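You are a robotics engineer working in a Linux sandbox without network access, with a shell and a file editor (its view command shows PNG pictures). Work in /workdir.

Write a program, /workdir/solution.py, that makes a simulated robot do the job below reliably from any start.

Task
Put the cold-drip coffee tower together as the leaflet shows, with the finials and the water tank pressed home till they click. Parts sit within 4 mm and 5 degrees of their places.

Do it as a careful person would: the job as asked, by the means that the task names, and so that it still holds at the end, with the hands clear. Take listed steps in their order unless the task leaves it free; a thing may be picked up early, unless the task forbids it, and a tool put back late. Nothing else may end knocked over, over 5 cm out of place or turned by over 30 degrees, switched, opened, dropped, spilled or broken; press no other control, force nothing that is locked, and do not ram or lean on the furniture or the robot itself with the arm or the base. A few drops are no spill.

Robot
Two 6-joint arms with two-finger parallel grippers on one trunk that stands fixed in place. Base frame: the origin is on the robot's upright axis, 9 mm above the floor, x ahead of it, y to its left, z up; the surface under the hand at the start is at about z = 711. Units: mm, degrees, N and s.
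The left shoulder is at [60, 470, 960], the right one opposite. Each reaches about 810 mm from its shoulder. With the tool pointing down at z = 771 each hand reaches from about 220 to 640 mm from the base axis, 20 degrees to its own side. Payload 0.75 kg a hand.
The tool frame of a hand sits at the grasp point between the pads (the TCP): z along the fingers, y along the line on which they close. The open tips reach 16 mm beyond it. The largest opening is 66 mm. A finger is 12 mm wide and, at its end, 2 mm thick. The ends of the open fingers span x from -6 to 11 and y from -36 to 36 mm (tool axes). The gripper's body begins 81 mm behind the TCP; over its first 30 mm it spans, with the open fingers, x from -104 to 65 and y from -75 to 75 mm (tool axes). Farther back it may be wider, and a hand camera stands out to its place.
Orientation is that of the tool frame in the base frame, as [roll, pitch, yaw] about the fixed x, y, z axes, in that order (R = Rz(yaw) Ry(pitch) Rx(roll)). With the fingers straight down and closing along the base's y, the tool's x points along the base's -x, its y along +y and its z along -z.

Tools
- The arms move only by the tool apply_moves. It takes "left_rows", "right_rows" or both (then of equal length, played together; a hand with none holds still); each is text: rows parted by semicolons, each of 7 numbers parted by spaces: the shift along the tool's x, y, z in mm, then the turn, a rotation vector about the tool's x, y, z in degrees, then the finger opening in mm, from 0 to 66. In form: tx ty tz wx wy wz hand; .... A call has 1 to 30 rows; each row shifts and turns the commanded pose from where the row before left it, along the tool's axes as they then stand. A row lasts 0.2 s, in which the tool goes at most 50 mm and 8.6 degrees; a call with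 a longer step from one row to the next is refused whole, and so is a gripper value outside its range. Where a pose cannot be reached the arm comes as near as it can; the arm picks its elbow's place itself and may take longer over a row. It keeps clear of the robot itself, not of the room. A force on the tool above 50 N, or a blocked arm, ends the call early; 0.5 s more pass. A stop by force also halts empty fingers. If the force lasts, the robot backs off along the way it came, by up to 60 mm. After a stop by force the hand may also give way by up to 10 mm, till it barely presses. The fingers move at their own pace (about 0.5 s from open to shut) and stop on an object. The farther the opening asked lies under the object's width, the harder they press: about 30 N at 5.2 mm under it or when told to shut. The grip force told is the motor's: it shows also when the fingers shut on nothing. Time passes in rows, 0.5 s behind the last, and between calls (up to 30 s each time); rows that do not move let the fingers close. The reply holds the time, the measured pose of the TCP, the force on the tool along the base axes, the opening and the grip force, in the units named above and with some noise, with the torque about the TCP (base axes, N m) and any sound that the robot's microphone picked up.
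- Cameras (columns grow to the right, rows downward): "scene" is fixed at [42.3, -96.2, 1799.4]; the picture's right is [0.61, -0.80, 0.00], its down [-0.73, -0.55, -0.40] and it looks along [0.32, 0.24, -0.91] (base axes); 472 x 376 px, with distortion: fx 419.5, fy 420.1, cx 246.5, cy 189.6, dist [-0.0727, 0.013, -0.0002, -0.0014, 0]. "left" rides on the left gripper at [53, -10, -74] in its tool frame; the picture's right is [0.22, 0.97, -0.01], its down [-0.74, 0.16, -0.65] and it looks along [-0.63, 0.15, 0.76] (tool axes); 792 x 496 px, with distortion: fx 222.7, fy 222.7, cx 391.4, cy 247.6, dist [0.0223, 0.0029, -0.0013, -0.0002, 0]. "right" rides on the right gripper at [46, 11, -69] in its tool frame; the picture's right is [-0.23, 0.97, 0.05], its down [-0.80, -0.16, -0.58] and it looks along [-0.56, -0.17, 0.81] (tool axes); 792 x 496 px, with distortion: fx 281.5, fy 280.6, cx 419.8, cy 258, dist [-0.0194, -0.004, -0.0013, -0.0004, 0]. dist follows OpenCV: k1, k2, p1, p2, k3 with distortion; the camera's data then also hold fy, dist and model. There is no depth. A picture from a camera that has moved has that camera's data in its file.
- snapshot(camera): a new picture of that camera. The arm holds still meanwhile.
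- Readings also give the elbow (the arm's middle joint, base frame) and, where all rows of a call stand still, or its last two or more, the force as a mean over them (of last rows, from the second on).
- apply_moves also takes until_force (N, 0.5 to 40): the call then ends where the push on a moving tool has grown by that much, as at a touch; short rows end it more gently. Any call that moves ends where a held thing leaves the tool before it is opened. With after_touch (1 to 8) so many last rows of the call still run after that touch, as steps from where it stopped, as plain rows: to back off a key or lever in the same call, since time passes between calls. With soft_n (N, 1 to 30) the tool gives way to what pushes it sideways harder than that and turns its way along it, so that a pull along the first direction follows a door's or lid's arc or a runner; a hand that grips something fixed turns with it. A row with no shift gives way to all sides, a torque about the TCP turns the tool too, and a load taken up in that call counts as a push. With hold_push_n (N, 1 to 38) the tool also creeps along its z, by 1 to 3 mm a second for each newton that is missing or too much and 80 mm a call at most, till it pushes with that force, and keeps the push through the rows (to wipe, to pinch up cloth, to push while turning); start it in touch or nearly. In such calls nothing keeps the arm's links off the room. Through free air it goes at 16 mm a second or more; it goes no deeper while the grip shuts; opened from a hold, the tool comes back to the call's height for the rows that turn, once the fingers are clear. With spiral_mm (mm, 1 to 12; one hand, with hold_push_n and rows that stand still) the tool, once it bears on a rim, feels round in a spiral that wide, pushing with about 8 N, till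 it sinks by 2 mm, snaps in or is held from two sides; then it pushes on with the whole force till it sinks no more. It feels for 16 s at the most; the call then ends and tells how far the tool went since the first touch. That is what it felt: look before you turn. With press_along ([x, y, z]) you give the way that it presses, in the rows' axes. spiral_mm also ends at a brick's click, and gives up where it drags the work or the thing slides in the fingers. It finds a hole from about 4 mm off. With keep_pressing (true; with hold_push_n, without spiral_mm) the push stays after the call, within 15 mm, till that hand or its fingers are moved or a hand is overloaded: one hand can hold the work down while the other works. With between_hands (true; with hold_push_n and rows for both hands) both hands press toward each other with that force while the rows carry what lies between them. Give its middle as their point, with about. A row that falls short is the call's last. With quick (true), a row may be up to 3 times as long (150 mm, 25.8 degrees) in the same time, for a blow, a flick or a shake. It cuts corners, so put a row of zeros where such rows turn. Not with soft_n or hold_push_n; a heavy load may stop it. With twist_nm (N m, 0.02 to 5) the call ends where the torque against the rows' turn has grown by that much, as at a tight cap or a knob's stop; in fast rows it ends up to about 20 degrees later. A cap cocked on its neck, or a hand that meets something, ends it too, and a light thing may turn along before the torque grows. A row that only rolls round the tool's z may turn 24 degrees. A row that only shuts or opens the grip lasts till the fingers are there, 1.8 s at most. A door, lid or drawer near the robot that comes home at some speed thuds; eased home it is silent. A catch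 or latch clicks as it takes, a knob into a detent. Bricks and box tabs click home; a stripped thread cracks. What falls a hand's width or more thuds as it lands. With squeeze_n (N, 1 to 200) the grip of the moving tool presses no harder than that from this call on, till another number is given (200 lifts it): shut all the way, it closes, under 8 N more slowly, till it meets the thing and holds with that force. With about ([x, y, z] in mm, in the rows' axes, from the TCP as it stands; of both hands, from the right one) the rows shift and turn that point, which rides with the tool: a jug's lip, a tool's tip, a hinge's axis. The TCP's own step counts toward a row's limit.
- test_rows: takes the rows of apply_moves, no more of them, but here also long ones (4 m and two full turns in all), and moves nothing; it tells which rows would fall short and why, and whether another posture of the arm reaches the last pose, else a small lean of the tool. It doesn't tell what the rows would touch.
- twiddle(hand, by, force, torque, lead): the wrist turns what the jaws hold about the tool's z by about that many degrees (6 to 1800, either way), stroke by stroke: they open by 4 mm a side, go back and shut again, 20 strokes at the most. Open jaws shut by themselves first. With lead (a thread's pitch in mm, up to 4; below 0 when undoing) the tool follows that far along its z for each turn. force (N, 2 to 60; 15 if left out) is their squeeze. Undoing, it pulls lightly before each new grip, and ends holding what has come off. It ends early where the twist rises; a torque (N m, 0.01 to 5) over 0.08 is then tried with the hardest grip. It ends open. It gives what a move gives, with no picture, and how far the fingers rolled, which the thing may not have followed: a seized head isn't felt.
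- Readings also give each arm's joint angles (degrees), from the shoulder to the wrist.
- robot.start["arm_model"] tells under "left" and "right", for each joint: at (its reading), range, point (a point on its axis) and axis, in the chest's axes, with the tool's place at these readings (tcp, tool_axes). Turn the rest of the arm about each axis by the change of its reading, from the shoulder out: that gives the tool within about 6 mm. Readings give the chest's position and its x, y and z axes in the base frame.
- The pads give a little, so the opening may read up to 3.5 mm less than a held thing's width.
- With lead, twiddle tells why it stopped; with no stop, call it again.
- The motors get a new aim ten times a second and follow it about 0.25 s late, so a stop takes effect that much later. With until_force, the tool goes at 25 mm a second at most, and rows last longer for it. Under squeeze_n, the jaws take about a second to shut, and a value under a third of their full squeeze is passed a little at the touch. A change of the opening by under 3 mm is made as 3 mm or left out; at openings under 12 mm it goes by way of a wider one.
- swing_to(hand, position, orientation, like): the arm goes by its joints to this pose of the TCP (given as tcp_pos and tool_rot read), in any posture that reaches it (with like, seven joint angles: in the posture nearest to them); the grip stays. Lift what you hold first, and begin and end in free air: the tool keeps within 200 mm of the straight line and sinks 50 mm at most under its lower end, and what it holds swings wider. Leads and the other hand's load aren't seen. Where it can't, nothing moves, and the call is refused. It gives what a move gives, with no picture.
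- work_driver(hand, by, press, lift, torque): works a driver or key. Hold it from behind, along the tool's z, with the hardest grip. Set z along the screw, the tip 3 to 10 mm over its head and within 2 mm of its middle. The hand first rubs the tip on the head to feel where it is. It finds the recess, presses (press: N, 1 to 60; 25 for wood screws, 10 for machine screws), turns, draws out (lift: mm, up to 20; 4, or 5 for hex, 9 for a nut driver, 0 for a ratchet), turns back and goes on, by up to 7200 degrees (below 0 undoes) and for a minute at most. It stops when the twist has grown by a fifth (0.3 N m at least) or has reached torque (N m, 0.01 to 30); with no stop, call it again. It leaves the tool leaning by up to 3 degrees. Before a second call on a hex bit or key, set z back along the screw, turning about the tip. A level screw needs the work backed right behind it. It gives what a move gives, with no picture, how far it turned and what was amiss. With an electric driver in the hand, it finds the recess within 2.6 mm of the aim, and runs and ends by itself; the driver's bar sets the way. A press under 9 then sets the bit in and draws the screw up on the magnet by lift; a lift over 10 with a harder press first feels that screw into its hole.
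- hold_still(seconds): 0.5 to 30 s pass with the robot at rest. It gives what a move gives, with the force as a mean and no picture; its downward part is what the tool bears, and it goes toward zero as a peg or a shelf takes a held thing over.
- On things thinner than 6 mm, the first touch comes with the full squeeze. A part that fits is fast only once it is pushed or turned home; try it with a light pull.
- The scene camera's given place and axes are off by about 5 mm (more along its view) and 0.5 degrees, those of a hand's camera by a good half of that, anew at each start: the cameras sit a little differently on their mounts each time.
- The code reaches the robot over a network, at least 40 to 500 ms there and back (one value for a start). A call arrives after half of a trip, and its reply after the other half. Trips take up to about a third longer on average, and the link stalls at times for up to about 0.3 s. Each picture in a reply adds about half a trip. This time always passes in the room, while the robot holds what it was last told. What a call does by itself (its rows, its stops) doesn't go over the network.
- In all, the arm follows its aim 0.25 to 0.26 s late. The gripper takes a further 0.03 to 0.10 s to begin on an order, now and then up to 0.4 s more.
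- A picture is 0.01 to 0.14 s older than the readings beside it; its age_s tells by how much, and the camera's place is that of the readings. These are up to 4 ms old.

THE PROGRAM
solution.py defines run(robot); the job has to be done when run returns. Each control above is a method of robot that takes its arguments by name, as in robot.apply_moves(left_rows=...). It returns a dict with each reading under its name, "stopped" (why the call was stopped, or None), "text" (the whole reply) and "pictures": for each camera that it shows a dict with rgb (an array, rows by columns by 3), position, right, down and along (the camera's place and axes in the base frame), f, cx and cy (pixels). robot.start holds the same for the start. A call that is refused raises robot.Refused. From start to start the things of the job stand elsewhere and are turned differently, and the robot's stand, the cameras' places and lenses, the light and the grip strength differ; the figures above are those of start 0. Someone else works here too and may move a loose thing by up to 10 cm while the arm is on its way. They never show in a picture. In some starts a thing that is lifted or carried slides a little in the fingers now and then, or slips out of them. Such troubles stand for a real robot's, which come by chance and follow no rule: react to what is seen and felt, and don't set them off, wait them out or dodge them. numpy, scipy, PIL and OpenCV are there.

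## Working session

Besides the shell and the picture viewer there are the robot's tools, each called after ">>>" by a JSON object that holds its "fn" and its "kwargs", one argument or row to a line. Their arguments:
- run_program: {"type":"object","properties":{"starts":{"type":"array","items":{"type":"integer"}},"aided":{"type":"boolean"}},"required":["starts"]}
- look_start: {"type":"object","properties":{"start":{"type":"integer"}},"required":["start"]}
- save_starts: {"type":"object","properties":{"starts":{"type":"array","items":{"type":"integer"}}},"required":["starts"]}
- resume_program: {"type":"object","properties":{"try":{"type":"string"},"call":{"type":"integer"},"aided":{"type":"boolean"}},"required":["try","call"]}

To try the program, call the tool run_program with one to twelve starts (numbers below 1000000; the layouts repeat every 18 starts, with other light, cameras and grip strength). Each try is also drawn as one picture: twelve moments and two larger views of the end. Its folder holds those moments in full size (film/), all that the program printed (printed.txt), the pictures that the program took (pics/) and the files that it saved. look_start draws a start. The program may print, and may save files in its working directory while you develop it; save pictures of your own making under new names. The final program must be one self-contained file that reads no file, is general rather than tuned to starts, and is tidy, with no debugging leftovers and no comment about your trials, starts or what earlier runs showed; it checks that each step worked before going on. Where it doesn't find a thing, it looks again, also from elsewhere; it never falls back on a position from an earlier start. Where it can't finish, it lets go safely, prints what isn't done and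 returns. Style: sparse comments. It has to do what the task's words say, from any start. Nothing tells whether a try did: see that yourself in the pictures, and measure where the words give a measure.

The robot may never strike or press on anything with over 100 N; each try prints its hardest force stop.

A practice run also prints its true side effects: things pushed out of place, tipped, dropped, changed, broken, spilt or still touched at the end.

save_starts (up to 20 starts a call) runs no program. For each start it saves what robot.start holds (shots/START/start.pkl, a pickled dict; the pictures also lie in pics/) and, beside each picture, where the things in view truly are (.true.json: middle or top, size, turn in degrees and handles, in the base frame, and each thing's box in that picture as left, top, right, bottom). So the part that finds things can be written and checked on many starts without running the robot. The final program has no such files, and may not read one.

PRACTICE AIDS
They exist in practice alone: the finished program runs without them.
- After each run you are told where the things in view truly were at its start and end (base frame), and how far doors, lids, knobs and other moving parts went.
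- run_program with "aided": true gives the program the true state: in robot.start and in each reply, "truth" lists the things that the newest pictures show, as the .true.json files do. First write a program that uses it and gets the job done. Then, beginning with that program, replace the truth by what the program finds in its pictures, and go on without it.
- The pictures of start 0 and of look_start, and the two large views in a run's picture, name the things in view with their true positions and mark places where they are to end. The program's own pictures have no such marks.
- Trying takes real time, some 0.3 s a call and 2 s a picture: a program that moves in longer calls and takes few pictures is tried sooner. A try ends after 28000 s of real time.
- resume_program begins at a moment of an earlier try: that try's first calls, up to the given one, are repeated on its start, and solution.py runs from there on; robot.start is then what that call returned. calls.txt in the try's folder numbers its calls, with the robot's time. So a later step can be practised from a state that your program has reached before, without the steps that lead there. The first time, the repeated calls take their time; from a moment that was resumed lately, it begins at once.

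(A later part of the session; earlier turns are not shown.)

```bash
cd /workdir; sed -n 400,770p src/h_job.py
```

```text
        self.feel(thing)
        views = [self.look(eye) for eye in eyes]
        for shift, tilt in ((slide, 2.5 * slide), (4, 10), (4, 20)):
            self.world.jolt([thing], np.r_[shift, slide / 3, shift, np.radians([tilt / 3, tilt, tilt / 3])], 10 * UP)
            if self.observe(views, thing, tower):
                self.follow_slide(thing, views)
                log("  in hand", shown(self.world.local(thing), inverse(thing.grasp.pose)))
                return
        raise Lost(thing)

    def pick(self, thing, grasp, station):
        world, side, arm = self.world, grasp.side, self.arms[grasp.side]

        def tool():
            return facing(thing, world.pose(thing), station.pose @ inverse(station.grip)) @ station.grip

        def wanted():
            return gap(world.tool(side), tool())[:3]

        self.hover(side, station)
        arm.rest()
        self.confirm(thing, side)
        arm.opening = station.opening
        back, lift = station.slide, gap(station.pose, station.above)[:3]
        clear = world.cloud(thing)[:, 2].max() + 22 - tool()[2, 3]
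        self.glide(side, shifted(tool(), back + min(clear, lift[2]) * UP), 10)
        self.confirm(thing, side)
        if not back.any() and wanted()[2] < -25:
            self.glide(side, shifted(tool(), 10 * UP), 6)
        if not self.inch(side, lambda: wanted() + back, -UP, 6) and wanted()[2] < min(-3, grasp.pad - 11):
            thing.failed.append(grasp)
            self.glide(side, station.above, 9)
            return
        if back.any():
            self.inch(side, wanted, -unit(back), 6, firm=True)
        local = inverse(world.tool(side)) @ tool() @ inverse(grasp.pose)
        arm.grip(0)
        log("  grip %.1f of %.1f" % (arm.width, grasp.width), shown(local, inverse(grasp.pose)))
        self.feel(thing)
        local[1, 3] -= apply(local @ grasp.pose, 10 * UP)[1]
        world.put(thing, local, np.full(6, 1e-3), hand=side)
        world.jolt([thing], gap(inverse(grasp.pose), inverse(station.grip)) * [0, 0, 0, 0.5, 0.5, 0.5], grasp.pad * UP)
        start = world.tool(side)
        if norm(back) > 20:
            self.glide(side, shifted(start, back + 6 * UP), 5)
        elif norm(lift[:2]) > 25:
            self.glide(side, shifted(start, 22 * UP), 6)
        self.glide(side, shifted(start, lift), 9)
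        self.sight(thing, [side], 1.5)

    def unclicked(self):
        """How many clicks are still to be heard from the parts in the tower and in the hands."""
        due = sum(thing.kind in CLICKS for thing in self.world.things if thing.built or thing.hand)
        return max(0, due - sum(arm.clicks for arm in self.arms.values()))

    def press(self, side, farthest, sway=0.0):
        """Bears down harder and harder till it clicks, holding the tool's line or rocking about it."""
        arm, line = self.arms[side], self.world.tool(side)
        for step in range(18):
            off = gap(self.world.tool(side), line)
            if not self.unclicked() or arm.stopped or off[2] > farthest or (arm.force[2] > HARDEST_PUSH - 2 and not sway):
                break
            off[:3] += line[:3, 0] * sway * (-1) ** step * (step > 6)
            arm.bear_down(min(4.5, (HARDEST_PUSH - arm.force[2]) / 2), off * [0.7, 0.7, 0, 0.7, 0.7, 0.7])
            log("      press", shown(self.world.tool(side), line), arm.force, arm.width, "" if self.unclicked() else "snap", arm.stopped or "")
        # An arm that lets up fully springs back and can pull the part out again.
        arm.relax(5)
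        log("      eased", shown(self.world.tool(side), line), arm.force, self.unclicked())

    def tamp(self, thing):
        """Presses a finial home with both fingertips on its top, since it only clicks while it stands straight."""
        world, planner = self.world, Planner(self.world, thing, self.mat)
        upright = [option._replace(cost=20 * arccos(-option.grasp.pose[2, 2]) + 4 * self.rng.random()) for option in planner.bare]
        option = planner.best(upright, self.seat_pose(thing.seat))
        if not option:
            return
        side, station, tips = option.grasp.side, option.stations[0], 17 * UP
        top = apply(self.seat_pose(thing.seat), thing.shape.height * world.scale * UP)
        log("  TAMP", side, arccos(-station.pose[2, 2]) / DEG, station.pose[:3, 0])
        self.hover(side, station)
        self.arms[side].grip(0.85 * thing.shape.radius * world.scale)
        self.glide(side, shifted(station.pose, top + 10 * UP - apply(station.pose, tips)), 6)
        self.inch(side, lambda: top - UP - apply(world.tool(side), tips), -UP, 3)
        self.press(side, 8, 2)
        self.arms[side].relax()
        self.glide(side, station.above, 9)
        self.arms[side].grip(WIDEST)

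    def insert(self, thing, station, seat, eyes):
        """Lowers a held part into its seat, drawing back and looking afresh whenever it meets a rim."""
        world, side, arm = self.world, thing.hand, self.arms[thing.hand]
        tower = self.tower() if seat.host else []
        for peck in range(PECKS):
            goal = facing(thing, self.seat_pose(seat), station.pose @ world.local(thing))
            height = np.clip(self.offset(thing, seat)[2], 0, seat.depth) + 8
            self.glide(side, shifted(goal, height * UP) @ inverse(world.local(thing)), 8)
            self.sight(thing, eyes, 0.6 if peck else 0.3, tower)
            if norm(self.offset(thing, seat)[3:]) > 1.2 * DEG:
                self.glide(side, shifted(goal, (height - 1) * UP) @ inverse(world.local(thing)), 4)
            probe = self.rng.normal(size=3) * [1, 1, 0] * min(0.25 * peck, 0.9) * bool(seat.depth)
            entered = self.inch(side, lambda: probe + max(seat.depth - 4, 0) * UP - self.offset(thing, seat)[:3], -UP, 2.5)
            if not (entered and self.inch(side, lambda: -self.offset(thing, seat)[:3], -UP, 6, firm=True)):
                arm.relax()
            world.jolt(self.tower(), doubt(0.5, 0.05, 0.02, 0.3))
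            self.feel(thing)
            log("  at", peck, shown(world.pose(thing), goal))
            if self.offset(thing, seat)[2] < max(3 + 0.3 * peck, seat.depth / 2):
                if not seat.host:
                    return True
                if thing.kind in CLICKS:
                    self.press(side, self.offset(thing, seat)[2] + 6)
                    return True
                if seat.host.kind in CLICKS and self.unclicked():
                    self.press(side, 15)
                    world.jolt([seat.host], doubt(0.2, 3, 0.2, 0.2))
                    return True
                self.sight(thing, eyes, 0.3, tower)
                log("  seen at", self.offset(thing, seat) / [1, 1, 1, DEG, DEG, DEG])
                if self.sits(thing, seat, 1.8 + 0.25 * peck) or (seat.depth > 9 and self.offset(thing, seat)[2] < 3 + 2 * peck):
                    return True
        return False

    def place(self, thing, station, seat):
        world, grasp, side, arm = self.world, thing.grasp, thing.hand, self.arms[thing.hand]
        self.hover(side, station)
        mouth = self.seat_pose(seat)[:3, 3] + seat.depth * UP
        eyes = HANDS if seat.host and self.watch(other(side), mouth, [station.q]) else [side]
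        arm.rest()
        for part in self.tower():
            world.loosen(part.index, doubt(0.3, 0.1, 0.15, 0.1))
        self.sight(thing, eyes, 1.5, self.tower() if seat.host else [])
        if not self.insert(thing, station, seat, eyes):
            thing.failed.append(grasp)
            self.glide(side, station.above, 9)
            return
        pose, lift = world.pose(thing), gap(station.pose, station.above)[:3]
        clicked = thing.kind in CLICKS and not self.unclicked()
        arm.grip(station.opening)
        if thing.kind in CLICKS:
            arm.relax()
            log("      let go", shown(world.pose(thing), pose), arm.force)
        if seat.host:
            world.put(thing, pose, doubt(1.5, 2, 1.5, 1), on=seat.host)
        else:
            settle(world, thing, landing(world, thing, seat.offset))
        away = shifted(world.tool(side), station.slide)
        if station.slide.any():
            self.glide(side, shifted(away, 2 * UP), 5)
        self.glide(side, shifted(away, lift), 9)
        arm.grip(WIDEST)
        if seat.host:
            seen = self.observe([self.look(eye) for eye in eyes], thing, self.tower())
            log("  end", self.offset(thing, seat) / [1, 1, 1, DEG, DEG, DEG])
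            thing.seat = seat
            thing.built = clicked or (seen and self.sits(thing, seat, TOLERANCES.get(thing.kind, 3)))
        for part in [thing] * 3 + world.all(thing.kind):
            if part.kind == "finial" and part.built and self.unclicked():
                self.tamp(part)

    def move(self, thing, seat):
        """Takes a part to its seat or to a spot from which it can get there; with no seat, out of the way."""
        def plan():
            planner = Planner(self.world, thing, self.mat)
            return planner.plan(self.seat_pose(seat), seat.depth, self.rng) if seat else planner.park()

        if not thing.hand:
            option, _ = plan()
            log(thing.kind.upper(), option.grasp.side, "lean %d" % round(arccos(-option.grasp.pose[2, 2]) / DEG), "up" * int(option.grasp.pose[2, 0] > 0.01), "cost %.1f" % option.cost, "skew %d" % (norm(gap(option.grasp.pose, option.stations[0].grip)[3:]) / DEG))
            thing.grasp = option.grasp
            self.pick(thing, option.grasp, option.stations[0])
        if thing.hand:
            option, spot = plan()
            log("  to", "seat" if spot is None else ("RELAY", spot[:3, 3], spot[2, 2]))
            self.place(thing, option.stations[-1], seat if spot is None else Seat(None, spot, 0))

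    def push(self, thing):
        """Slides a part out of a tight spot with shut fingers."""
        world, stroke = self.world, Planner(self.world, thing, self.mat).stroke()
        if not stroke:
            return
        side, start, way = stroke.side, stroke.start, unit(stroke.shift)
        log("  PUSH", side, stroke.shift)
        self.travel(side, HOME)
        self.arms[side].grip(0)
        self.hover(side, stroke)
        self.glide(side, shifted(start, 25 * UP), 9)
        end = stroke.end
        if not self.inch(side, lambda: gap(world.tool(side), start)[:3], -UP, 6):
            self.glide(side, shifted(world.tool(side), 2 * UP), 4)
            end = end + gap(start, world.tool(side))[2] * UP
        if end[2] < stroke.end[2] + 7:
            for _ in range(3):
                if self.inch(side, lambda: end - apply(world.tool(side), 16 * UP), way, 5, firm=True) or self.arms[side].stopped:
                    break
                self.glide(side, shifted(world.tool(side), 2 * UP), 4)
                end = end + 2 * UP
            world.carry([thing], frame(None, gap(start, world.tool(side))[:3] * [1, 1, 0]))
        self.glide(side, shifted(start, 20 * UP), 6)
        self.glide(side, stroke.above, 9)

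    def in_the_way(self, thing):
        """The loose neighbour that keeps the hands off a part, if there is one."""
        world, blocker = self.world, None
        bound = 0 if thing.hand else Planner(world, thing, self.mat).effort() - 2 * DETOUR
        for near in world.things if bound > 0 else []:
            if near.kind in SHAPES and not near.built and 0 < norm(gap(world.pose(near), world.pose(thing))[:2]) < 200:
                effort = Planner(world, thing, self.mat, near).effort()
                if effort < bound and Planner(world, near, self.mat).effort() < WORST:
                    blocker, bound = near, effort
        return blocker

    def hemmed_in(self):
        """Builds the tower in thought, and returns a part that it would put out of easy reach, if there is one."""
        trial = copy.deepcopy(self, {id(self.robot): None})
        for kind in itertools.takewhile(lambda kind: kind not in self.missing(), self.loose()):
            thing, seat = trial.choose(kind)
            real = self.world.things[trial.world.things.index(thing)]
            now, later = (Planner(world, part, self.mat).effort() for world, part in ((self.world, real), (trial.world, thing)))
            if later > now + 2 * DETOUR:
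                return real
            trial.world.put(thing, trial.seat_pose(seat), doubt(1, 1, 1, 1))
            thing.built = True
        return None

    def withdraw(self, side):
        """Raises a hand till it is free."""
        arm, world = self.arms[side], self.world
        room, tool = Room(world, side), world.tool(side)
        for rise in range(0, 200, 20):
            if room.clearance(world.joints(side, shifted(tool, rise * UP), arm.q), arm.width, self.load(side)) > 22:
                break
        if rise:
            self.glide(side, shifted(tool, rise * UP), 9)

    def seek_in_hand(self, thing):
        """Looks afresh for a part that the fingers still feel."""
        world, side = self.world, thing.hand
        eyes = HANDS if self.watch(other(side), world.middle(thing), steep=20) else [side]
        self.arms[side].rest()
        views = [self.look(eye) for eye in eyes]
        world.put(thing, self.search_hand(thing, views), doubt(1.5, 1.5, 2, 2), hand=side)
        thing.grasp = thing.grasp._replace(width=self.arms[side].width + 0.5)
        log("  refound", shown(world.local(thing), inverse(thing.grasp.pose)))
        self.observe(views, thing)

    def recover(self, thing):
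        """Finds a thing again that was moved or has slipped, keeping high over all the places where it may be."""
        world = self.world
        middle, height = world.middle(thing), np.ptp(world.cloud(thing)[:, 2])
        track = np.linspace(middle, thing.felt_at if thing.hand else middle, 12)
        log("  LOST", thing.kind, middle, thing.hand)
        if thing.hand and self.arms[thing.hand].width > SHUT:
            self.seek_in_hand(thing)
            self.withdraw(thing.hand)
            return
        if thing.built:
            height = max(world.cloud(part)[:, 2].max() for part in self.tower()) - world.table
        else:
            world.things.remove(thing)
        area = grid((-200, 201), (-200, 201), 20).reshape(-1, 3)
        world.shunned = [area[norm(area) < 90 + thing.shape.radius] + np.r_[middle[:2], world.table + height]]
        try:
            for side, arm in self.arms.items():
                if not arm.opening and not self.held(side):
                    arm.grip(arm.width + 12)
                self.withdraw(side)
                if 0 < arm.opening < WIDEST:
                    arm.grip(WIDEST)
            if thing.built:
                self.seek_tower()
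            elif not self.seek(thing.kind, track) and thing.kind in FIXTURES:
                thing.vouched = True
                world.things.append(thing)
        except Lost as lost:
            self.recover(*lost.args)
        finally:
            world.shunned = []

    def inspect(self, thing):
        """Makes sure that a part that stands freely in the tower hasn't been knocked out of its place."""
        views = self.looks_at(self.world.middle(thing), 40)
        self.world.loosen(thing.index, doubt(3, 0.2, 0.3, 1))
        seen = not views or self.observe(views, thing, self.tower())
        log("  inspected", self.offset(thing, thing.seat)[:3])
        thing.built = seen and self.sits(thing, thing.seat, TOLERANCES[thing.kind] + 0.5)
        if not seen:
            raise Lost(thing)

    def advance(self, kind):
        """Makes the next move toward getting a part of this kind into the tower."""
        if all(thing.built for thing in self.world.all(kind)) and not self.seek(kind, self.world.pose(self.base)[:3, 3]):
            raise Trouble("the %s is nowhere in sight" % kind)
        thing, seat = self.choose(kind)
        mover = self.held("left") or self.held("right") or self.in_the_way(thing) or thing
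        regrasp = mover.hand and any(grasp is mover.grasp for grasp in mover.failed)
        try:
            self.move(mover, seat if mover is thing and not regrasp else None)
        except Trouble as trouble:
            log("  TROUBLE", trouble)
            if mover.vouched and not mover.hand:
                self.world.doubted.append((mover.kind, self.world.middle(mover)))
                with contextlib.suppress(Trouble):
                    self.push(mover)
            raise Lost(mover) from trouble

    def loose(self):
        return list((Counter(ORDER) - Counter(thing.kind for thing in self.tower())).elements())

    def build(self):
        attempts, clearings, shaken = Counter(), ATTEMPTS, True
        for loose in iter(self.loose, []):
            try:
                idle = not any(map(self.held, HANDS))
                hemmed = shaken and idle and clearings and self.hemmed_in()
                if hemmed:
                    clearings -= 1
                    with contextlib.suppress(Trouble):
                        self.move(hemmed, None)
                        continue
                attempts[len(loose)] += 1
                if attempts[len(loose)] > ATTEMPTS:
                    raise Trouble("the %s does not go into its place" % loose[0])
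                # Till the filter shelf is on, whatever falls can hit the beaker.
                if idle and "filter shelf" in loose[:4 if shaken else 1] and "beaker" not in loose:
                    self.inspect(*self.world.all("beaker"))
                shaken = False
                self.advance(self.loose()[0])
            except Lost as lost:
                shaken = True
                self.recover(*lost.args)

    def finish(self):
        """Sets down whatever is still held, and takes the hands clear."""
        for side, arm in self.arms.items():
            with contextlib.suppress(Trouble, Lost, self.robot.Refused):
                if self.held(side):
                    self.withdraw(side)
                    self.move(self.held(side), None)
            with contextlib.suppress(Trouble, Lost, self.robot.Refused):
                thing = self.held(side)
                if thing:
                    self.inch(side, lambda: (self.world.table - self.world.cloud(thing)[:, 2].min()) * UP, -UP, 8)
                    self.world.things.remove(thing)
                if arm.opening < WIDEST:
                    arm.grip(span(arm.width))
                self.withdraw(side)
                self.travel(side, HOME)

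    def undone(self):
        return (["a %s is not in place" % kind for kind in self.loose()]
                + ["a finial or the tank has not clicked home"] * bool(self.unclicked()))


def run(robot):
    builder = Builder(robot)
    try:
        builder.survey()
        builder.build()
    except Exception as trouble:
        print("Giving up:", repr(trouble))
    if builder.base:
        builder.finish()
    undone = builder.undone()
    print("Not done: " + "; ".join(undone) if undone else "The tower is complete.")
```

```bash
cd /workdir; cat src/d_arm.py; cat dev/lib.py; cat dev/tp.py
```

```text
# ---------------------------------------------------------------- arms

class Arm:
    """Drives one soft arm in joint angles, leading each joint by the lag that its friction causes."""

    def __init__(self, robot, side):
        self.robot, self.side = robot, side
        self.signs = np.array([-1, 1, 1, -1, 1, -1]) if side == "left" else np.ones(6)
        self.clicks = 0
        self.read(robot.start)
        self.aim = self.q.copy()
        self.opening = min(self.width, WIDEST)
        self.mount = inverse(self.pose) @ camera_pose(robot.start["pictures"][side])
        self.way = np.zeros(6)

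    def read(self, reply):
        side = self.side
        self.pose = frame(Rotation.from_euler("xyz", reply[side + "_tool_rot"], degrees=True).as_matrix(),
                          reply[side + "_tcp_pos"])
        self.q = np.delete(reply[side + "_joint angles"], 2) * self.signs * DEG
        self.q = self.joints_at(self.pose)
        self.width = reply[side + "_grip_width"]
        self.force = np.array(reply.get(side + "_mean force", reply[side + "_force"]))
        self.stopped = reply.get("stopped") or side + " hand out of reach" in reply.get("text", "")
        self.listen(reply)

    def listen(self, reply):
        heard = "".join(line for line in reply.get("text", "").splitlines() if line.startswith("heard"))
        self.clicks += heard.count("snap") - heard.count("pop")

    def joints_at(self, pose):
        """The joint readings are coarse; the pose refines them."""
        weight = np.array([1, 1, 1, 60, 60, 60])
        j = jacobian(self.side, self.q) * weight[:, None]
        miss = gap(chain(self.side, self.q)[0], pose) * weight
        return self.q + np.linalg.solve(j.T @ j + 100 * np.eye(6), j.T @ miss)

    def stretch(self, q):
        """How far out the elbow, the wrist and the tool stand."""
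        pose, points, _ = chain(self.side, q)
        return (np.array([points[2], points[3], pose[:3, 3]]) - points[0]) @ rot_z(q[0])[:, 0]

    def lag(self, q, way):
        """How far each joint rests from its aim after turning down (way -1) or up (way 1)."""
        out = self.stretch(q)
        load = out @ LINK_WEIGHTS
        sag = np.array([0, 0.16 + 0.185 * load, 0.36, 0, 0.02 + (out[2] - out[1]) / 900, 0])
        return (sag - way * np.array([0.09, 0.55 + 0.085 * load, 0.36, 0.07, 0.14, 0.07])) * DEG

    def line_to(self, q):
        return list(np.linspace(self.q, q, int(np.abs(q - self.q) @ [25, 25, 16, 9, 9, 8]) + 3)[1:])

    def swing(self, q):
        """Goes to a posture straight through joint space. Rows lift a stretched arm, which falls behind in a swing."""
        stretched = list(itertools.takewhile(lambda at: self.stretch(at) @ LINK_WEIGHTS > 7, self.line_to(q)))
        if stretched and q[1] < self.q[1] - 2 * DEG:
            self.follow(stretched, keep=0.7)
            if self.stopped or np.allclose(stretched[-1], q):
                return
        way = np.where(np.abs(q - self.q) > 0.3 * DEG, np.sign(q - self.q), 0)
        aim = q - self.lag(q, way)
        pose = chain(self.side, aim)[0]
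        try:
            self.read(self.robot.swing_to(
                hand=self.side, position=pose[:3, 3].tolist(),
                orientation=Rotation.from_matrix(pose[:3, :3]).as_euler("xyz", degrees=True).tolist(),
                like=np.insert(aim * self.signs / DEG, 2, 0).tolist()))
            self.way, self.aim = way, self.q - self.lag(self.q, 0) if self.stopped else aim
        except self.robot.Refused:
            log("  refused", self.q / DEG, q / DEG)
            self.follow(self.line_to(q), keep=0.7)

    def play(self, aims):
        aims = [q for a, b in zip([self.aim] + aims, aims)
                for q in np.linspace(a, b, int(norm(jacobian(self.side, a) @ (b - a) / LONGEST_ROW)) + 2)[1:]]
        for first in range(0, len(aims), 30):
            rows = []
            for aim in aims[first:first + 30]:
                step = inverse(chain(self.side, self.aim)[0]) @ chain(self.side, aim)[0]
                rows.append(" ".join("%.4f" % v for v in (*step[:3, 3], *turn_of(step[:3, :3]) / DEG, self.opening)))
                self.aim = aim
            self.read(self.robot.apply_moves(**{self.side + "_rows": ";".join(rows)}))
            if self.stopped:
                self.aim = self.q - self.lag(self.q, 0)
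                return

    def follow(self, path, keep=0.0):
        """Goes through joint angles, one row each. Each row keeps a share of the lag that the model doesn't explain."""
        here, aims = self.q, []
        unexplained = self.q - self.aim - self.lag(self.q, self.way)
        for q, ahead in zip(path, path[1:] + path[-1:]):
            self.way = np.where(np.abs(ahead - here) > STILL, np.sign(ahead - here), self.way)
            here = np.where(np.abs(q - here) > STILL, q, here)
            unexplained = unexplained * keep
            aims.append(here - self.lag(here, self.way) - unexplained)
        self.play(aims + aims[-1:])

    def step_for(self, move):
        return joints(self.side, nudged(self.pose, move), self.q) - joints(self.side, self.pose, self.q)

    def shift(self, by):
        self.follow([self.q + self.step_for(np.r_[by, 0, 0, 0])], keep=1)

    def load_for(self, newtons):
        return -newtons * jacobian(self.side, self.q)[2] / 1000 / STIFFNESS

    def bear_down(self, newtons, move):
        """Presses straight down that much harder, and corrects the pose by a small move."""
        self.play(list(np.linspace(self.aim, self.aim + self.load_for(newtons) + self.step_for(move), 3)[[1, 2, 2]]))

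    def relax(self, newtons=0.0):
        """Takes off all pressure, but for that much downward."""
        self.way = np.zeros(6)
        self.play(list(np.linspace(self.aim, self.q - self.lag(self.q, 0) + self.load_for(newtons), 3 + int(newtons))[1:]))

    def grip(self, opening):
        self.opening = float(np.clip(opening, 0, WIDEST))
        self.play([self.aim] * 2)

    def rest(self, seconds=0.5):
        self.read(self.robot.hold_still(seconds=seconds))
import sys,glob,pickle,json,time,collections
sys.path.insert(0,'/workdir/dev')
for _f in sorted(glob.glob('/workdir/src/*.py')): exec(compile(open(_f).read(),_f,'exec'))
from mont import mont
from plot import plot
np.set_printoptions(precision=2,suppress=True,linewidth=200)
NAME={'tower base':'base','cork coaster':'coaster','coffee beaker':'beaker','long tower post':'long post','short tower post':'short post','filter shelf':'filter shelf','valve shelf':'valve shelf','grounds cup':'cup','steel sieve':'sieve','drip spreader':'spreader','drip valve':'valve','tank lid':'lid','brass finial':'finial','water tank':'tank'}
SC=dict(zip([0,1,2,3,4,5,6,7,8,9,10,11,13,14,15,16,17],np.array([1.034, 0.968, 0.979, 0.983, 0.982, 1.041, 1.034, 1.011, 0.964, 0.914, 0.934, 0.923, 1.032, 0.998, 0.929, 1.043, 0.918])*170/164))
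def vcrop(v,at,half,n=380,axes=None):
    at=np.array(at,float);z=unit(at-v.pose[:3,3]);x=unit(np.cross(z,UP));y=np.cross(z,x)
    if axes is not None: x,y=axes
    g=np.linspace(-half,half,n);uv=v.project(at+g[None,:,None]*x+g[:,None,None]*y).astype('f4')
    im=cv2.remap(np.ascontiguousarray(v.rgb[...,::-1]),uv,None,cv2.INTER_CUBIC)
    e=v.pose[:3,3].copy();nn=np.cross(x,y)
    def to(P):
        d=P-e;Q=e+d*(((at-e)@nn)/(d@nn))[:,None]-at;return (np.c_[Q@x,Q@y]/half+1)*(n-1)/2
    return im,to
def dots(im,uv,col,r=1):
    for p in uv:
        if np.abs(p).max()<1e4: cv2.circle(im,(int(p[0]*16),int(p[1]*16)),int(r*16),col,-1,cv2.LINE_AA,4)
def loadrec(d,pics=True):
    out=[]
    with open(d+'/rec.pkl','rb') as f:
        while 1:
            try: n,k,r=pickle.load(f)
            except Exception: return out
            if pics:
                for p in r['pictures'].values(): p['rgb']=cv2.imdecode(p['rgb'],1)
            out.append((n,k,r))
def loadworld(d,upto=None):
    R=loadrec(d)
    class Ro: start=R[0][2]
    w=World({h:Arm(Ro,h) for h in HANDS});V=[]
    for n,k,r in R[:upto]:
        if 'left_force' in r:
            for a in w.arms.values(): a.read(r)
        elif k.get('camera') in HANDS: V.append(w.view(k['camera'],r['pictures'][k['camera']]))
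    return w,V,R[0][2].get('truth')
def truepose(t,sc):
    n=NAME[t['name']];T=frame(rot_z(t['yaw']*DEG),t['centre'])@frame(None,[0,-15.5*sc*('shelf' in n),-SHAPES[n].height*sc/2]);return n,T
def draw(w,v,things=None,z=1):
    o=Outline(w,v,things or w.things,3);im=cv2.resize(v.rgb[...,::-1],None,fx=z,fy=z,interpolation=cv2.INTER_CUBIC);dots(im,(o.uv+.5)*z-.5,(0,255,0),.7);return im[::-1,::-1].copy()
def loadobs(d):
    out=[]
    with open(d+'/obs.pkl','rb') as f:
        while 1:
            try: out.append(pickle.load(f))
            except Exception: return out
def rebuild(R,o):
    class Ro: start={**R[0][2],'pictures':{h:dict(right=[1,0,0],down=[0,1,0],along=[0,0,1],position=[0,0,0]) for h in HANDS}}
    w=World({h:Arm(Ro,h) for h in HANDS})
    for h in HANDS: w.arms[h].mount=o['mounts'][h]
    w.x=o['x'].copy();w.mean=w.x.copy();w.cov=np.eye(len(w.x))*1e-8
    for k,i,a,h,b in o['things']:
        t=Thing(k,w.shape(k),i);t.anchor,t.hand,t.built=a,h,b;w.things.append(t)
    V=[]
    for side,n,pose,post,slack in o['views']:
        r=next(R[j][2] for j in range(n,-1,-1) if 'left_force' in R[j][2])
        for a in w.arms.values(): a.read(r)
        p=dict(R[n][2]['pictures'][side]);p['rgb']=cv2.imdecode(p['rgb'],1);v=w.view(side,p);v.slack=slack;w.aim(v);V.append(v)
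    return w,V,[w.things[i] for i in o['wanted']]
def loadstate(s):
    st=pickle.load(open('/workdir/runs/'+s.split(':')[0].replace('_','_start')+'/s%s.pkl'%(s+':0').split(':')[1],'rb'));b=Builder.__new__(Builder);b.robot=None;b.arms={}
    for h,d in st['arms'].items(): a=b.arms[h]=Arm.__new__(Arm);a.clicks=0;vars(a).update(d)
    w=b.world=World(b.arms);w.x,w.mean,w.cov=st['x'],st['mean'],st['cov']
    for d in st['things']: t=Thing(d['kind'],w.shape(d['kind']),d['index']);vars(t).update(d);w.things.append(t)
    b.rng=np.random.default_rng(1);b.base=w.things[0];b.region=st['region'];b.mat=st['mat'];b.sweeps=0;return b
def at(s):
    """at('026_37:954') -> builder with the world of that observation, its views, the wanted thing, the record"""
    d,n=s.split(':');D='/workdir/runs/'+d.replace('_','_start');R=loadrec(D,False);o=min(loadobs(D)[::-1],key=lambda o:abs(o['n']-int(n)))
    w,V,W=rebuild(R,o);S=[(pickle.load(open(f,'rb'))['n'],f) for f in glob.glob(D+'/s*.pkl')];b=loadstate(d+':'+max(e for e in S if e[0]<=o['n'] or e==min(S))[1].split('/s')[-1][:-4])
    m=len(b.world.x);w.cov=np.eye(len(w.x))*1e-6;w.cov[:m,:m]=b.world.cov
    for t in w.things:
        t.lean=arccos(w.pose(t)[2,2])
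    b.world,b.arms,b.base=w,w.arms,w.all('base')[0];return b,V,W[0],R
def snaps(w,R,lo,hi):
    V=[]
    for n in range(lo,hi+1):
        if R[n][0]=='snapshot':
            r=next(R[j][2] for j in range(n,-1,-1) if 'left_force' in R[j][2]);side=R[n][1]['camera']
            for a in w.arms.values(): a.read(r)
            p=dict(R[n][2]['pictures'][side]);p['rgb']=cv2.imdecode(p['rgb'],1);V.append(w.view(side,p));V[-1].n=n
    return V
exec(open("/workdir/dev/lib.py").read())
for s in sys.argv[1:]:
    b=loadstate(s) if '_' in s else pickle.load(open(f'/tmp/w{s}.pkl','rb'));w=b.world;out=[];t0=time.time()
    for t in w.things: t.shape=w.shape(t.kind);t.failed=[]
    for th in itertools.islice(iter(b.hemmed_in,None),4):
        o,via=Planner(w,th,b.mat).park();out.append('PARK %s %.0f'%(th.kind,o.cost));settle(w,th,via)
    for kind in ORDER:
        if all(t.built for t in w.all(kind)): out.append(kind+' MISSING');break
        th,seat=b.choose(kind);txt=kind[:2]+kind[-1]
        bl=b.in_the_way(th)
        if bl: o,via=Planner(w,bl,b.mat).park();out.append('BLOCK %s %.0f'%(bl.kind,o.cost));settle(w,bl,via)
        for k in range(3):
            try: o,via=Planner(w,th,b.mat).plan(b.seat_pose(seat),seat.depth,b.rng)
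            except Trouble: txt+=' NOPLAN';break
            txt+=' %s%d%s:%.0f'%(o.grasp.side[0],round(arccos(-o.grasp.pose[2,2])/DEG),'u'*int(o.grasp.pose[2,0]>.01),o.cost)
            if via is None: break
            settle(w,th,via);txt+='>'
        if '>' in txt or 'NO' in txt or o.cost>8 or kind=='tank': out.append(txt)
        w.put(th,b.seat_pose(seat),doubt(1,1,1,1),on=seat.host);th.built=True
    print(s,'%.0fs'%(time.time()-t0),w.pose(w.things[0])[:2,3].round(),' | '.join(out),flush=True)
```

```bash
cd /workdir; cat src/a_geom.py | sed -n 85,140p; sed -n 1,270p src/b_shapes.py
```

```text
    return frame(turn(step[3:]) @ pose[:3, :3], pose[:3, 3] + step[:3])


def gap(a, b):
    return np.r_[b[:3, 3] - a[:3, 3], turn_of(b[:3, :3] @ a[:3, :3].T)]


def lever(arm):
    """Maps a small motion about one point to the same motion about that point plus arm."""
    out = np.eye(6)
    out[:3, 3:] = np.cross(arm, np.eye(3))
    return out


def tool_rot(heading, tilt, roll=0.0):
    return rot_z(heading) @ rot_y(np.pi - tilt) @ rot_z(roll)


def bearing(v):
    return np.arctan2(v[1], v[0])


def wrap(angle, period=2 * np.pi):
    return (angle + period / 2) % period - period / 2


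def chain(side, q):
    """Tool pose, and a point and the axis of each joint."""
    waist = rot_z(q[0])
    elbow = SHOULDER[side] + waist @ rot_y(q[1] + ELBOW_BEND)[:, 2] * UPPER_ARM
    fore = waist @ rot_y(q[1] + q[2]) @ rot_z(q[3])
    wrist = elbow + fore[:, 2] * FOREARM
    rot = fore @ rot_y(q[4]) @ rot_z(q[5])
    points = np.array([SHOULDER[side], SHOULDER[side], elbow, wrist, wrist, wrist])
    axes = np.array([UP, waist[:, 1], waist[:, 1], fore[:, 2], fore[:, 1], rot[:, 2]])
    return frame(rot, wrist + rot[:, 2] * HAND_LENGTH), points, axes


def jacobian(side, q):
    pose, points, axes = chain(side, q)
    return np.vstack([np.cross(axes, pose[:3, 3] - points).T, axes.T])


def joints(side, pose, near=np.zeros(6)):
    """Joint angles for a tool pose, with the wrist flipped whichever way is nearer."""
    wrist = pose[:3, 3] - pose[:3, 2] * HAND_LENGTH - SHOULDER[side]
    span, lean = norm(wrist), np.arctan2(np.hypot(*wrist[:2]), wrist[2])
    upper = lean - arccos((UPPER_ARM ** 2 + span ** 2 - FOREARM ** 2) / (2 * UPPER_ARM * span))
    fore = lean + arccos((FOREARM ** 2 + span ** 2 - UPPER_ARM ** 2) / (2 * FOREARM * span))
    m = (rot_z(bearing(wrist)) @ rot_y(fore)).T @ pose[:3, :3]
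    q = np.array([bearing(wrist), upper - ELBOW_BEND, fore - upper + ELBOW_BEND,
                  np.arctan2(m[1, 2], m[0, 2]), arccos(m[2, 2]), np.arctan2(m[2, 1], -m[2, 0])])
    flipped = np.r_[q[:3], wrap(q[3] + np.pi), -q[4], wrap(q[5] + np.pi)]
    return min(q, flipped, key=lambda option: np.abs(option - near) @ [0, 0, 0, 3, 2, 1])


# ---------------------------------------------------------------- shapes, at the kit's nominal size

POST_CIRCLE = 62.0
CORNERS = POST_CIRCLE * np.array([[np.cos(a), np.sin(a), 0] for a in np.radians([90, 210, 330])])
SKETCH_POINTS = 48


def circle(radius, z, centre=(0, 0, 0), step=1.5):
    a = np.linspace(0, 2 * np.pi, int(np.clip(2 * np.pi * radius / step, 8, 200)), endpoint=False)
    out = np.c_[np.cos(a), np.sin(a), 0 * a]
    return centre + out * radius + z * UP, out[:, [1, 0, 2]] * [-1, 1, 0]


def segment(a, b, step=2.0):
    a, b = np.asarray(a, float), np.asarray(b, float)
    n = max(1, int(norm(b - a) / step))
    return a + np.outer((np.arange(n) + 0.5) / n, b - a), np.tile(unit(b - a), (n, 1))


def joined(curves):
    return (np.vstack([c[0] for c in curves]), np.vstack([c[1] for c in curves]),
            np.concatenate([np.full(len(c[0]), i) for i, c in enumerate(curves)]))


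def thinned(array, count):
    return array[((np.arange(count) + 0.5) * len(array) / count).astype(int)]


class Turned:
    """A solid of revolution. Its profile runs (radius, z, shows as an edge) from the foot to the top."""

    def __init__(self, profile, clear=False, lined=False, holes=None):
        self.profile = np.array(profile, float)
        self.clear, self.rough = clear, 0.3 if clear else 0.15
        self.radius, self.height = self.profile[:, :2].max(0)
        self.middle, self.extent = UP * self.height / 2, np.hypot(self.radius, self.height / 2)
        self.curves = [circle(r, z) for r, z, shows in self.profile if shows]
        self.curves += [circle(*holes, corner) for corner in CORNERS if holes]
        sides = list(zip(self.profile[:-1, :2], self.profile[1:, :2]))
        self.walls = [(p, q) for p, q in sides if q[1] - p[1] > 1.5]
        self.linings = [(q, p) for p, q in sides if lined and p[1] - q[1] > 1.5]
        rings = np.vstack([np.linspace(p, q, int(norm(q - p) / 7) + 1, endpoint=False) for p, q in sides])
        self.cloud = np.vstack([circle(r, z, step=6)[0] for r, z in rings if r > 0])
        self.stands = self.profile[self.profile[:, 1] == 0, 0].max() > self.height / 9
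        self.sketches, self.half = None, self.height

    def section(self, low, high):
        """The same solid, sketched only between two heights."""
        part = copy.copy(self)
        part.sketches, part.middle, part.half = None, UP * (low + high) / 2, (high - low) / 2
        part.cloud = self.cloud[np.abs(self.cloud[:, 2] - part.middle[2]) <= part.half]
        return part

    def edges(self, eye):
        curves = list(self.curves)
        for (r0, z0), (r1, z1) in self.walls + self.linings:
            cosine = (r0 + (r1 - r0) * (eye[2] - z0) / (z1 - z0)) / (np.hypot(*eye[:2]) + 1e-6)
            for sign in (-1, 1):
                if abs(cosine) < 0.97:
                    out = rot_z(bearing(eye) + sign * np.arccos(cosine))[:, 0]
                    curves.append(segment(out * r0 + z0 * UP, out * r1 + z1 * UP, 1.5))
                else:
                    curves.append((np.zeros((0, 3)),) * 2)
        return joined(curves)

    def sketch(self, rots, places, eye, every):
        """A few visible edge points and tangents for each of many poses."""
        if self.sketches is None:
            self.sketches = np.array([self.seen_from(self.middle + 350 * rot_y(a)[:, 2])
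                                      for a in np.radians(np.arange(4, 184, 8))])
        axis = rots[:, :, 2]
        toward = unit(eye - places - axis * self.height / 2)
        cosine = (toward * axis).sum(1)
        front = unit(toward - axis * cosine[:, None])
        chosen = self.sketches[:, :, ::every][(np.arccos(cosine) / (8 * DEG)).astype(int)]
        return (chosen @ np.stack([front, np.cross(axis, front), axis], 1)[:, None]).transpose(1, 0, 2, 3)

    def rests(self):
        """Ways to rest on the table, upright first: (lean, height of the middle, turn after which it looks alike)."""
        outline = np.vstack([self.profile[:, :2] * [sign, 1] for sign in (1, -1)]) - [0, self.height / 2]
        hull, out = ConvexHull(outline), [(0, self.height / 2, 0)]
        reversible = np.array_equal(self.profile[::-1, 0], self.profile[:, 0])
        for ends, (nr, nz, offset) in zip(outline[hull.simplices], hull.equations):
            a, b = sorted(ends @ [nz, -nr])
            if nr > -1e-6 and -0.99 < nz < 1.5 - reversible and b - a > 10 and a < 4 and b > -4:
                out.append((arccos(-nz), -offset, 2 * np.pi * (nr > 0.1)))
        return out

    def depth(self, lean):
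        """How far the solid reaches below the middle of its foot."""
        return (self.profile[:, :2] @ [np.sin(lean), -np.cos(lean)]).max()

    def seen_from(self, eye):
        points, tangents, _ = self.edges(eye)
        hidden = (self.hides(points, eye) & (not self.linings)) + 2 * (np.abs(points[:, 2] - self.middle[2]) > self.half)
        keep = thinned(np.flatnonzero(hidden == hidden.min()), SKETCH_POINTS)
        return points[keep], tangents[keep]

    def hides(self, points, eye):
        (r0, z0), (dr, dz) = self.profile[:-1, :2].T, np.diff(self.profile[:, :2], axis=0).T
        d = unit(eye - points)
        pz, vz = points[:, 2:], d[:, 2:] + 1e-9
        aa, ab, bb = ((u[:, :2] * v[:, :2]).sum(1)[:, None] for u, v in ((d, d), (d, points), (points, points)))
        flat = dz == 0
        t = (z0[flat] - pz) / vz
        along = (np.sqrt(np.abs(aa * t * t + 2 * ab * t + bb)) - r0[flat]) / dr[flat]
        hit = ((t > 1.5) & (along > 0) & (along < 1)).any(1)
        r0, z0, dr, dz = r0[~flat], z0[~flat], dr[~flat], dz[~flat]
        m, n = dr / dz * vz, r0 - 0.03 * np.sign(dz) + dr / dz * (pz - z0)
        a, b, c = aa - m * m + 1e-12, ab - m * n, bb - n * n
        disc = b * b - a * c
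        for sign in (-1, 1):
            t = (sign * np.sqrt(np.abs(disc)) - b) / a
            along = (pz + t * vz - z0) / dz
            hit |= ((disc > 0) & (t > 0.8) & (along > 0) & (along < 1)).any(1)
        return hit

    def distance(self, points):
        """Roughly how far points lie outside the solid, its hollows filled."""
        r, z = norm(points[:, :2]), points[:, 2]
        return np.min([np.maximum(r - np.interp(z, (p[1], q[1]), (p[0], q[0])), np.maximum(p[1] - z, z - q[1]))
                       for p, q in self.walls], 0)


class Slab:
    """A convex polygon with a thickness, its corners rounded, with holes given as (radius, centre)."""

    clear, stands = False, True

    def __init__(self, corners, height, rounding=0.0, bore=0.0, holes=(), rough=0.15):
        self.corners = np.pad(np.array(corners, float)[:, :2], ((0, 0), (0, 1)))
        self.height, self.rounding, self.bore, self.rough = height, rounding, bore, rough
        self.radius = norm(self.corners).max() + rounding
        self.middle, self.extent = UP * height / 2, np.hypot(self.radius, height / 2)
        self.sides = np.roll(self.corners, -1, 0) - self.corners
        self.outward = unit(np.cross(self.sides, UP))
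        top = self.rim(height) + [circle(r, height, centre) for r, centre in holes]
        self.curves = top + self.rim(0) + [segment(c, c + height * UP) for c in self.corners if not rounding]
        self.top = [thinned(a, SKETCH_POINTS) for a in joined(top)[:2]]
        span = np.arange(-self.radius, self.radius, max(8, self.radius / 16))
        face = np.array([(x, y, height) for x in span for y in span])
        self.cloud = np.vstack([joined(self.curves)[0][::3], face[self.outside(face) < 0]])

    def rim(self, z):
        curves = [circle(self.bore, z)] if self.bore else []
        for corner, side, before, out in zip(self.corners, self.sides, np.roll(self.sides, 1, 0), self.outward):
            start = corner + out * self.rounding + z * UP
            curves.append(segment(start, start + side))
            if self.rounding:
                points, tangents = circle(self.rounding, z, corner)
                keep = ((points - corner) @ side < 0) & ((points - corner) @ before > 0)
                curves.append((points[keep], tangents[keep]))
        return curves

    def edges(self, eye):
        return joined(self.curves)

    def sketch(self, rots, places, eye, every):
        return [a[::every] @ rots.transpose(0, 2, 1) for a in self.top]

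    def rests(self):
        return [(0, self.height / 2, 2 * np.pi / 3 if len(self.corners) == 3 else np.pi)]

    def depth(self, lean):
        return 0.0

    def outside(self, points):
        p = (points[..., None, :] - self.corners)[..., :2]
        along = np.clip((p * self.sides[:, :2]).sum(-1) / (self.sides ** 2).sum(1), 0, 1)
        d = norm(p - along[..., None] * self.sides[:, :2]).min(-1)
        d = np.where((p * self.outward[:, :2]).sum(-1).max(-1) < 0, -d, d) - self.rounding
        return np.maximum(d, self.bore - norm(points[..., :2])) if self.bore else d

    def hides(self, points, eye):
        d = unit(eye - points)
        t = (np.linspace(0, self.height, 4) - points[:, 2:]) / (d[:, 2:] + 1e-9)
        return ((t > 1.5) & (self.outside(points[:, None] + t[..., None] * d[:, None]) < 0)).any(1)

    def distance(self, points):
        return np.maximum(self.outside(points), np.abs(points[:, 2] - self.height / 2) - self.height / 2)


def board(length, width, height):
    return Slab(np.array([(1, 1), (-1, 1), (-1, -1), (1, -1)]) * [length / 2, width / 2], height, rough=0.6)


def shelf(bore):
    return Slab(CORNERS, 10, 15, bore, [(4.6, corner) for corner in CORNERS])


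SHAPES = {
    "base": Turned([(0, 0, 0), (82, 0, 1), (82, 22, 1), (34.4, 22, 0), (34.4, 25, 1), (31.5, 25, 1), (31.5, 22, 0),
                    (0, 22, 0)], holes=(5.9, 22)),
    "coaster": Turned([(0, 0, 0), (30, 0, 1), (30, 12, 1), (0, 12, 0)]),
    "beaker": Turned([(0, 0, 0), (28, 0, 0), *((28, ring + edge, 1) for ring in (22.7, 37.7, 52.7) for edge in (-0.7, 0.7)),
                      (28, 74, 1), (25.5, 74, 1), (25.5, 5, 1), (0, 5, 0)], clear=True),
    "long post": Turned([(0, 0, 0), (5.2, 0, 1), (5.2, 15.3, 0), (10, 15.3, 1), (10, 120.3, 1), (4, 120.3, 1),
                         (4, 149.5, 0), (1.5, 153, 1), (0, 153, 0)]),
    "filter shelf": shelf(21.5),
    "cup": Turned([(0, 0, 0), (20.3, 0, 1), (20.3, 18, 0), (27, 18, 1), (27, 66, 1), (24, 66, 1), (24, 21.5, 0),
                   (0, 21.5, 0)], clear=True),
    "sieve": Turned([(0, 0, 0), (22.4, 0, 1), (22.4, 2, 1), (3, 2, 0), (3, 31.5, 0), (6.5, 31.5, 1), (6.5, 41.5, 1),
                     (5, 43.5, 1), (0, 43.5, 0)]),
    "spreader": Turned([(0, 0, 0), (30, 0, 1), (30, 16.8, 1), (27.5, 16.8, 1), (27.5, 9, 0), (0, 9, 0)]),
    "short post": Turned([(0, 0, 0), (4.5, 0, 1), (10, 0, 1), (10, 87.5, 1), (4, 87.5, 1), (4, 106.5, 0),
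                          (1.5, 110, 1), (0, 110, 0)]),
    "valve shelf": shelf(12.3),
    "finial": Turned([(0, 0, 0), (4.7, 0, 1), (9, 0, 1), (9, 15, 0), (7.2, 17.7, 1), (0, 17.7, 0)]),
    "valve": Turned([(0, 0, 0), (2, 0, 1), (4, 7, 0), (4, 16, 0), (11.3, 17, 1), (11.3, 26, 0), (16.8, 26, 1),
                     (16.8, 35.6, 1), (16.8, 41.5, 1), (16.8, 48, 1), (9.6, 48, 1), (9, 34, 0), (0, 34, 0)]),
    "tank": Turned([(0, 0, 0), (8.5, 0, 1), (8.5, 14, 0), (14.5, 14, 0), (28.5, 28, 0), (28.5, 87, 0), (26, 87, 1),
                    (26, 28, 1), (6.5, 14, 1), (6.5, 0.1, 0), (0, 0.1, 0)], clear=True, lined=True),
    "lid": Turned([(0, 0, 0), (24, 0, 0), (24, 5, 0), (30, 5, 1), (30, 10, 1), (4.7, 10, 0), (4.7, 16, 0), (8, 16, 1),
                   (8, 25.3, 1), (5.8, 28, 1), (0, 28, 0)]),
}
FIXTURES = {"long rack": (151.5, 40.3, 23.5), "short rack": (151.5, 40, 9), "stand": (130.5, 46, 32), "leaflet": (300, 420, 2)}
PEG = Turned([(0, 0, 0), (4, 0, 1), (4, 20, 1), (0, 20, 0)])


class Convex:
    def __init__(self, corners):
        self.corners = np.array(corners, float)
        self.planes = np.unique(ConvexHull(self.corners).equations.round(3), axis=0)
        self.middle = (self.corners.min(0) + self.corners.max(0)) / 2
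        self.extent = norm(self.corners - self.middle).max()
        self.cloud = np.vstack([self.corners] + [segment(a, b, 20)[0] for a, b in itertools.combinations(self.corners, 2)])

    def distance(self, points):
        return (points @ self.planes[:, :3].T + self.planes[:, 3]).max(-1)

    def depth(self, eye, rays, margin):
        rate = rays @ self.planes[:, :3].T + 1e-9
        t = (margin - self.planes[:, :3] @ eye - self.planes[:, 3]) / rate
        enter = np.where(rate < 0, t, 0).max(-1).clip(0)
        return np.where(enter < np.where(rate > 0, t, np.inf).min(-1), enter, 1e4)


def block(x, y, z):
    return Convex(list(itertools.product(x, y, z)))


# The finger on the tool's +y side, with the grip shut.
FINGER = [Convex([(4, 0.5, 17), (-5, -0.3, 15), (4, 2, 17), (-5, 2, 15), (15, 6, -38), (15, 24, -37),
                  (-30, 7, -53), (-24, 24, -37), (-30, 26, -53)]),
          Convex([(x, y, z) for y in (7, 27) for x, z in
                  ((15, -39), (22, -47), (23, -53), (18, -59), (-28, -59), (-30, -53))]),
          block((-23, 15), (8, 27), (-58, -90))]
PALM = [block((-28, 28), (-77, 77), (-111, -80)), block((20, 68), (-32, 32), (-102, -68)),
        Convex([(x, y, z) for y in (-25, 25) for x, z in ((-20, -81), (-80, -83), (-128, -104), (-128, -152), (-20, -152))]),
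        block((-42, 38), (-40, 40), (-228, -108))]
LINK = block((-28, 28), (-35, 35), (-30, 325))
# The plate that carries the arms juts out over the table, and the robot keeps its hands a margin away from it.
PLATE_EDGE, PLATE_MARGIN = 170, 14
PLATE = block((-300, PLATE_EDGE), (-600, 600), (768, 833))
BODY = [PLATE] + [block((x - 65, x + 65), (y - 65, y + 65), (833, z + 40)) for x, y, z in SHOULDER.values()]


def hand_solids(tool, opening):
    jaws = [tool @ frame(np.diag([1, sign, 1]), [0, sign * opening / 2, 0]) for sign in (1, -1)]
    return [(solid, jaw) for jaw in jaws for solid in FINGER] + [(solid, tool) for solid in PALM]


def link_solids(side, q):
    _, points, _ = chain(side, q)
    return [(LINK, frame(rot_z(q[0]) @ rot_y(q[1] + bend), start)) for start, bend in
            ((points[1], ELBOW_BEND), (points[2], q[2]))]
```

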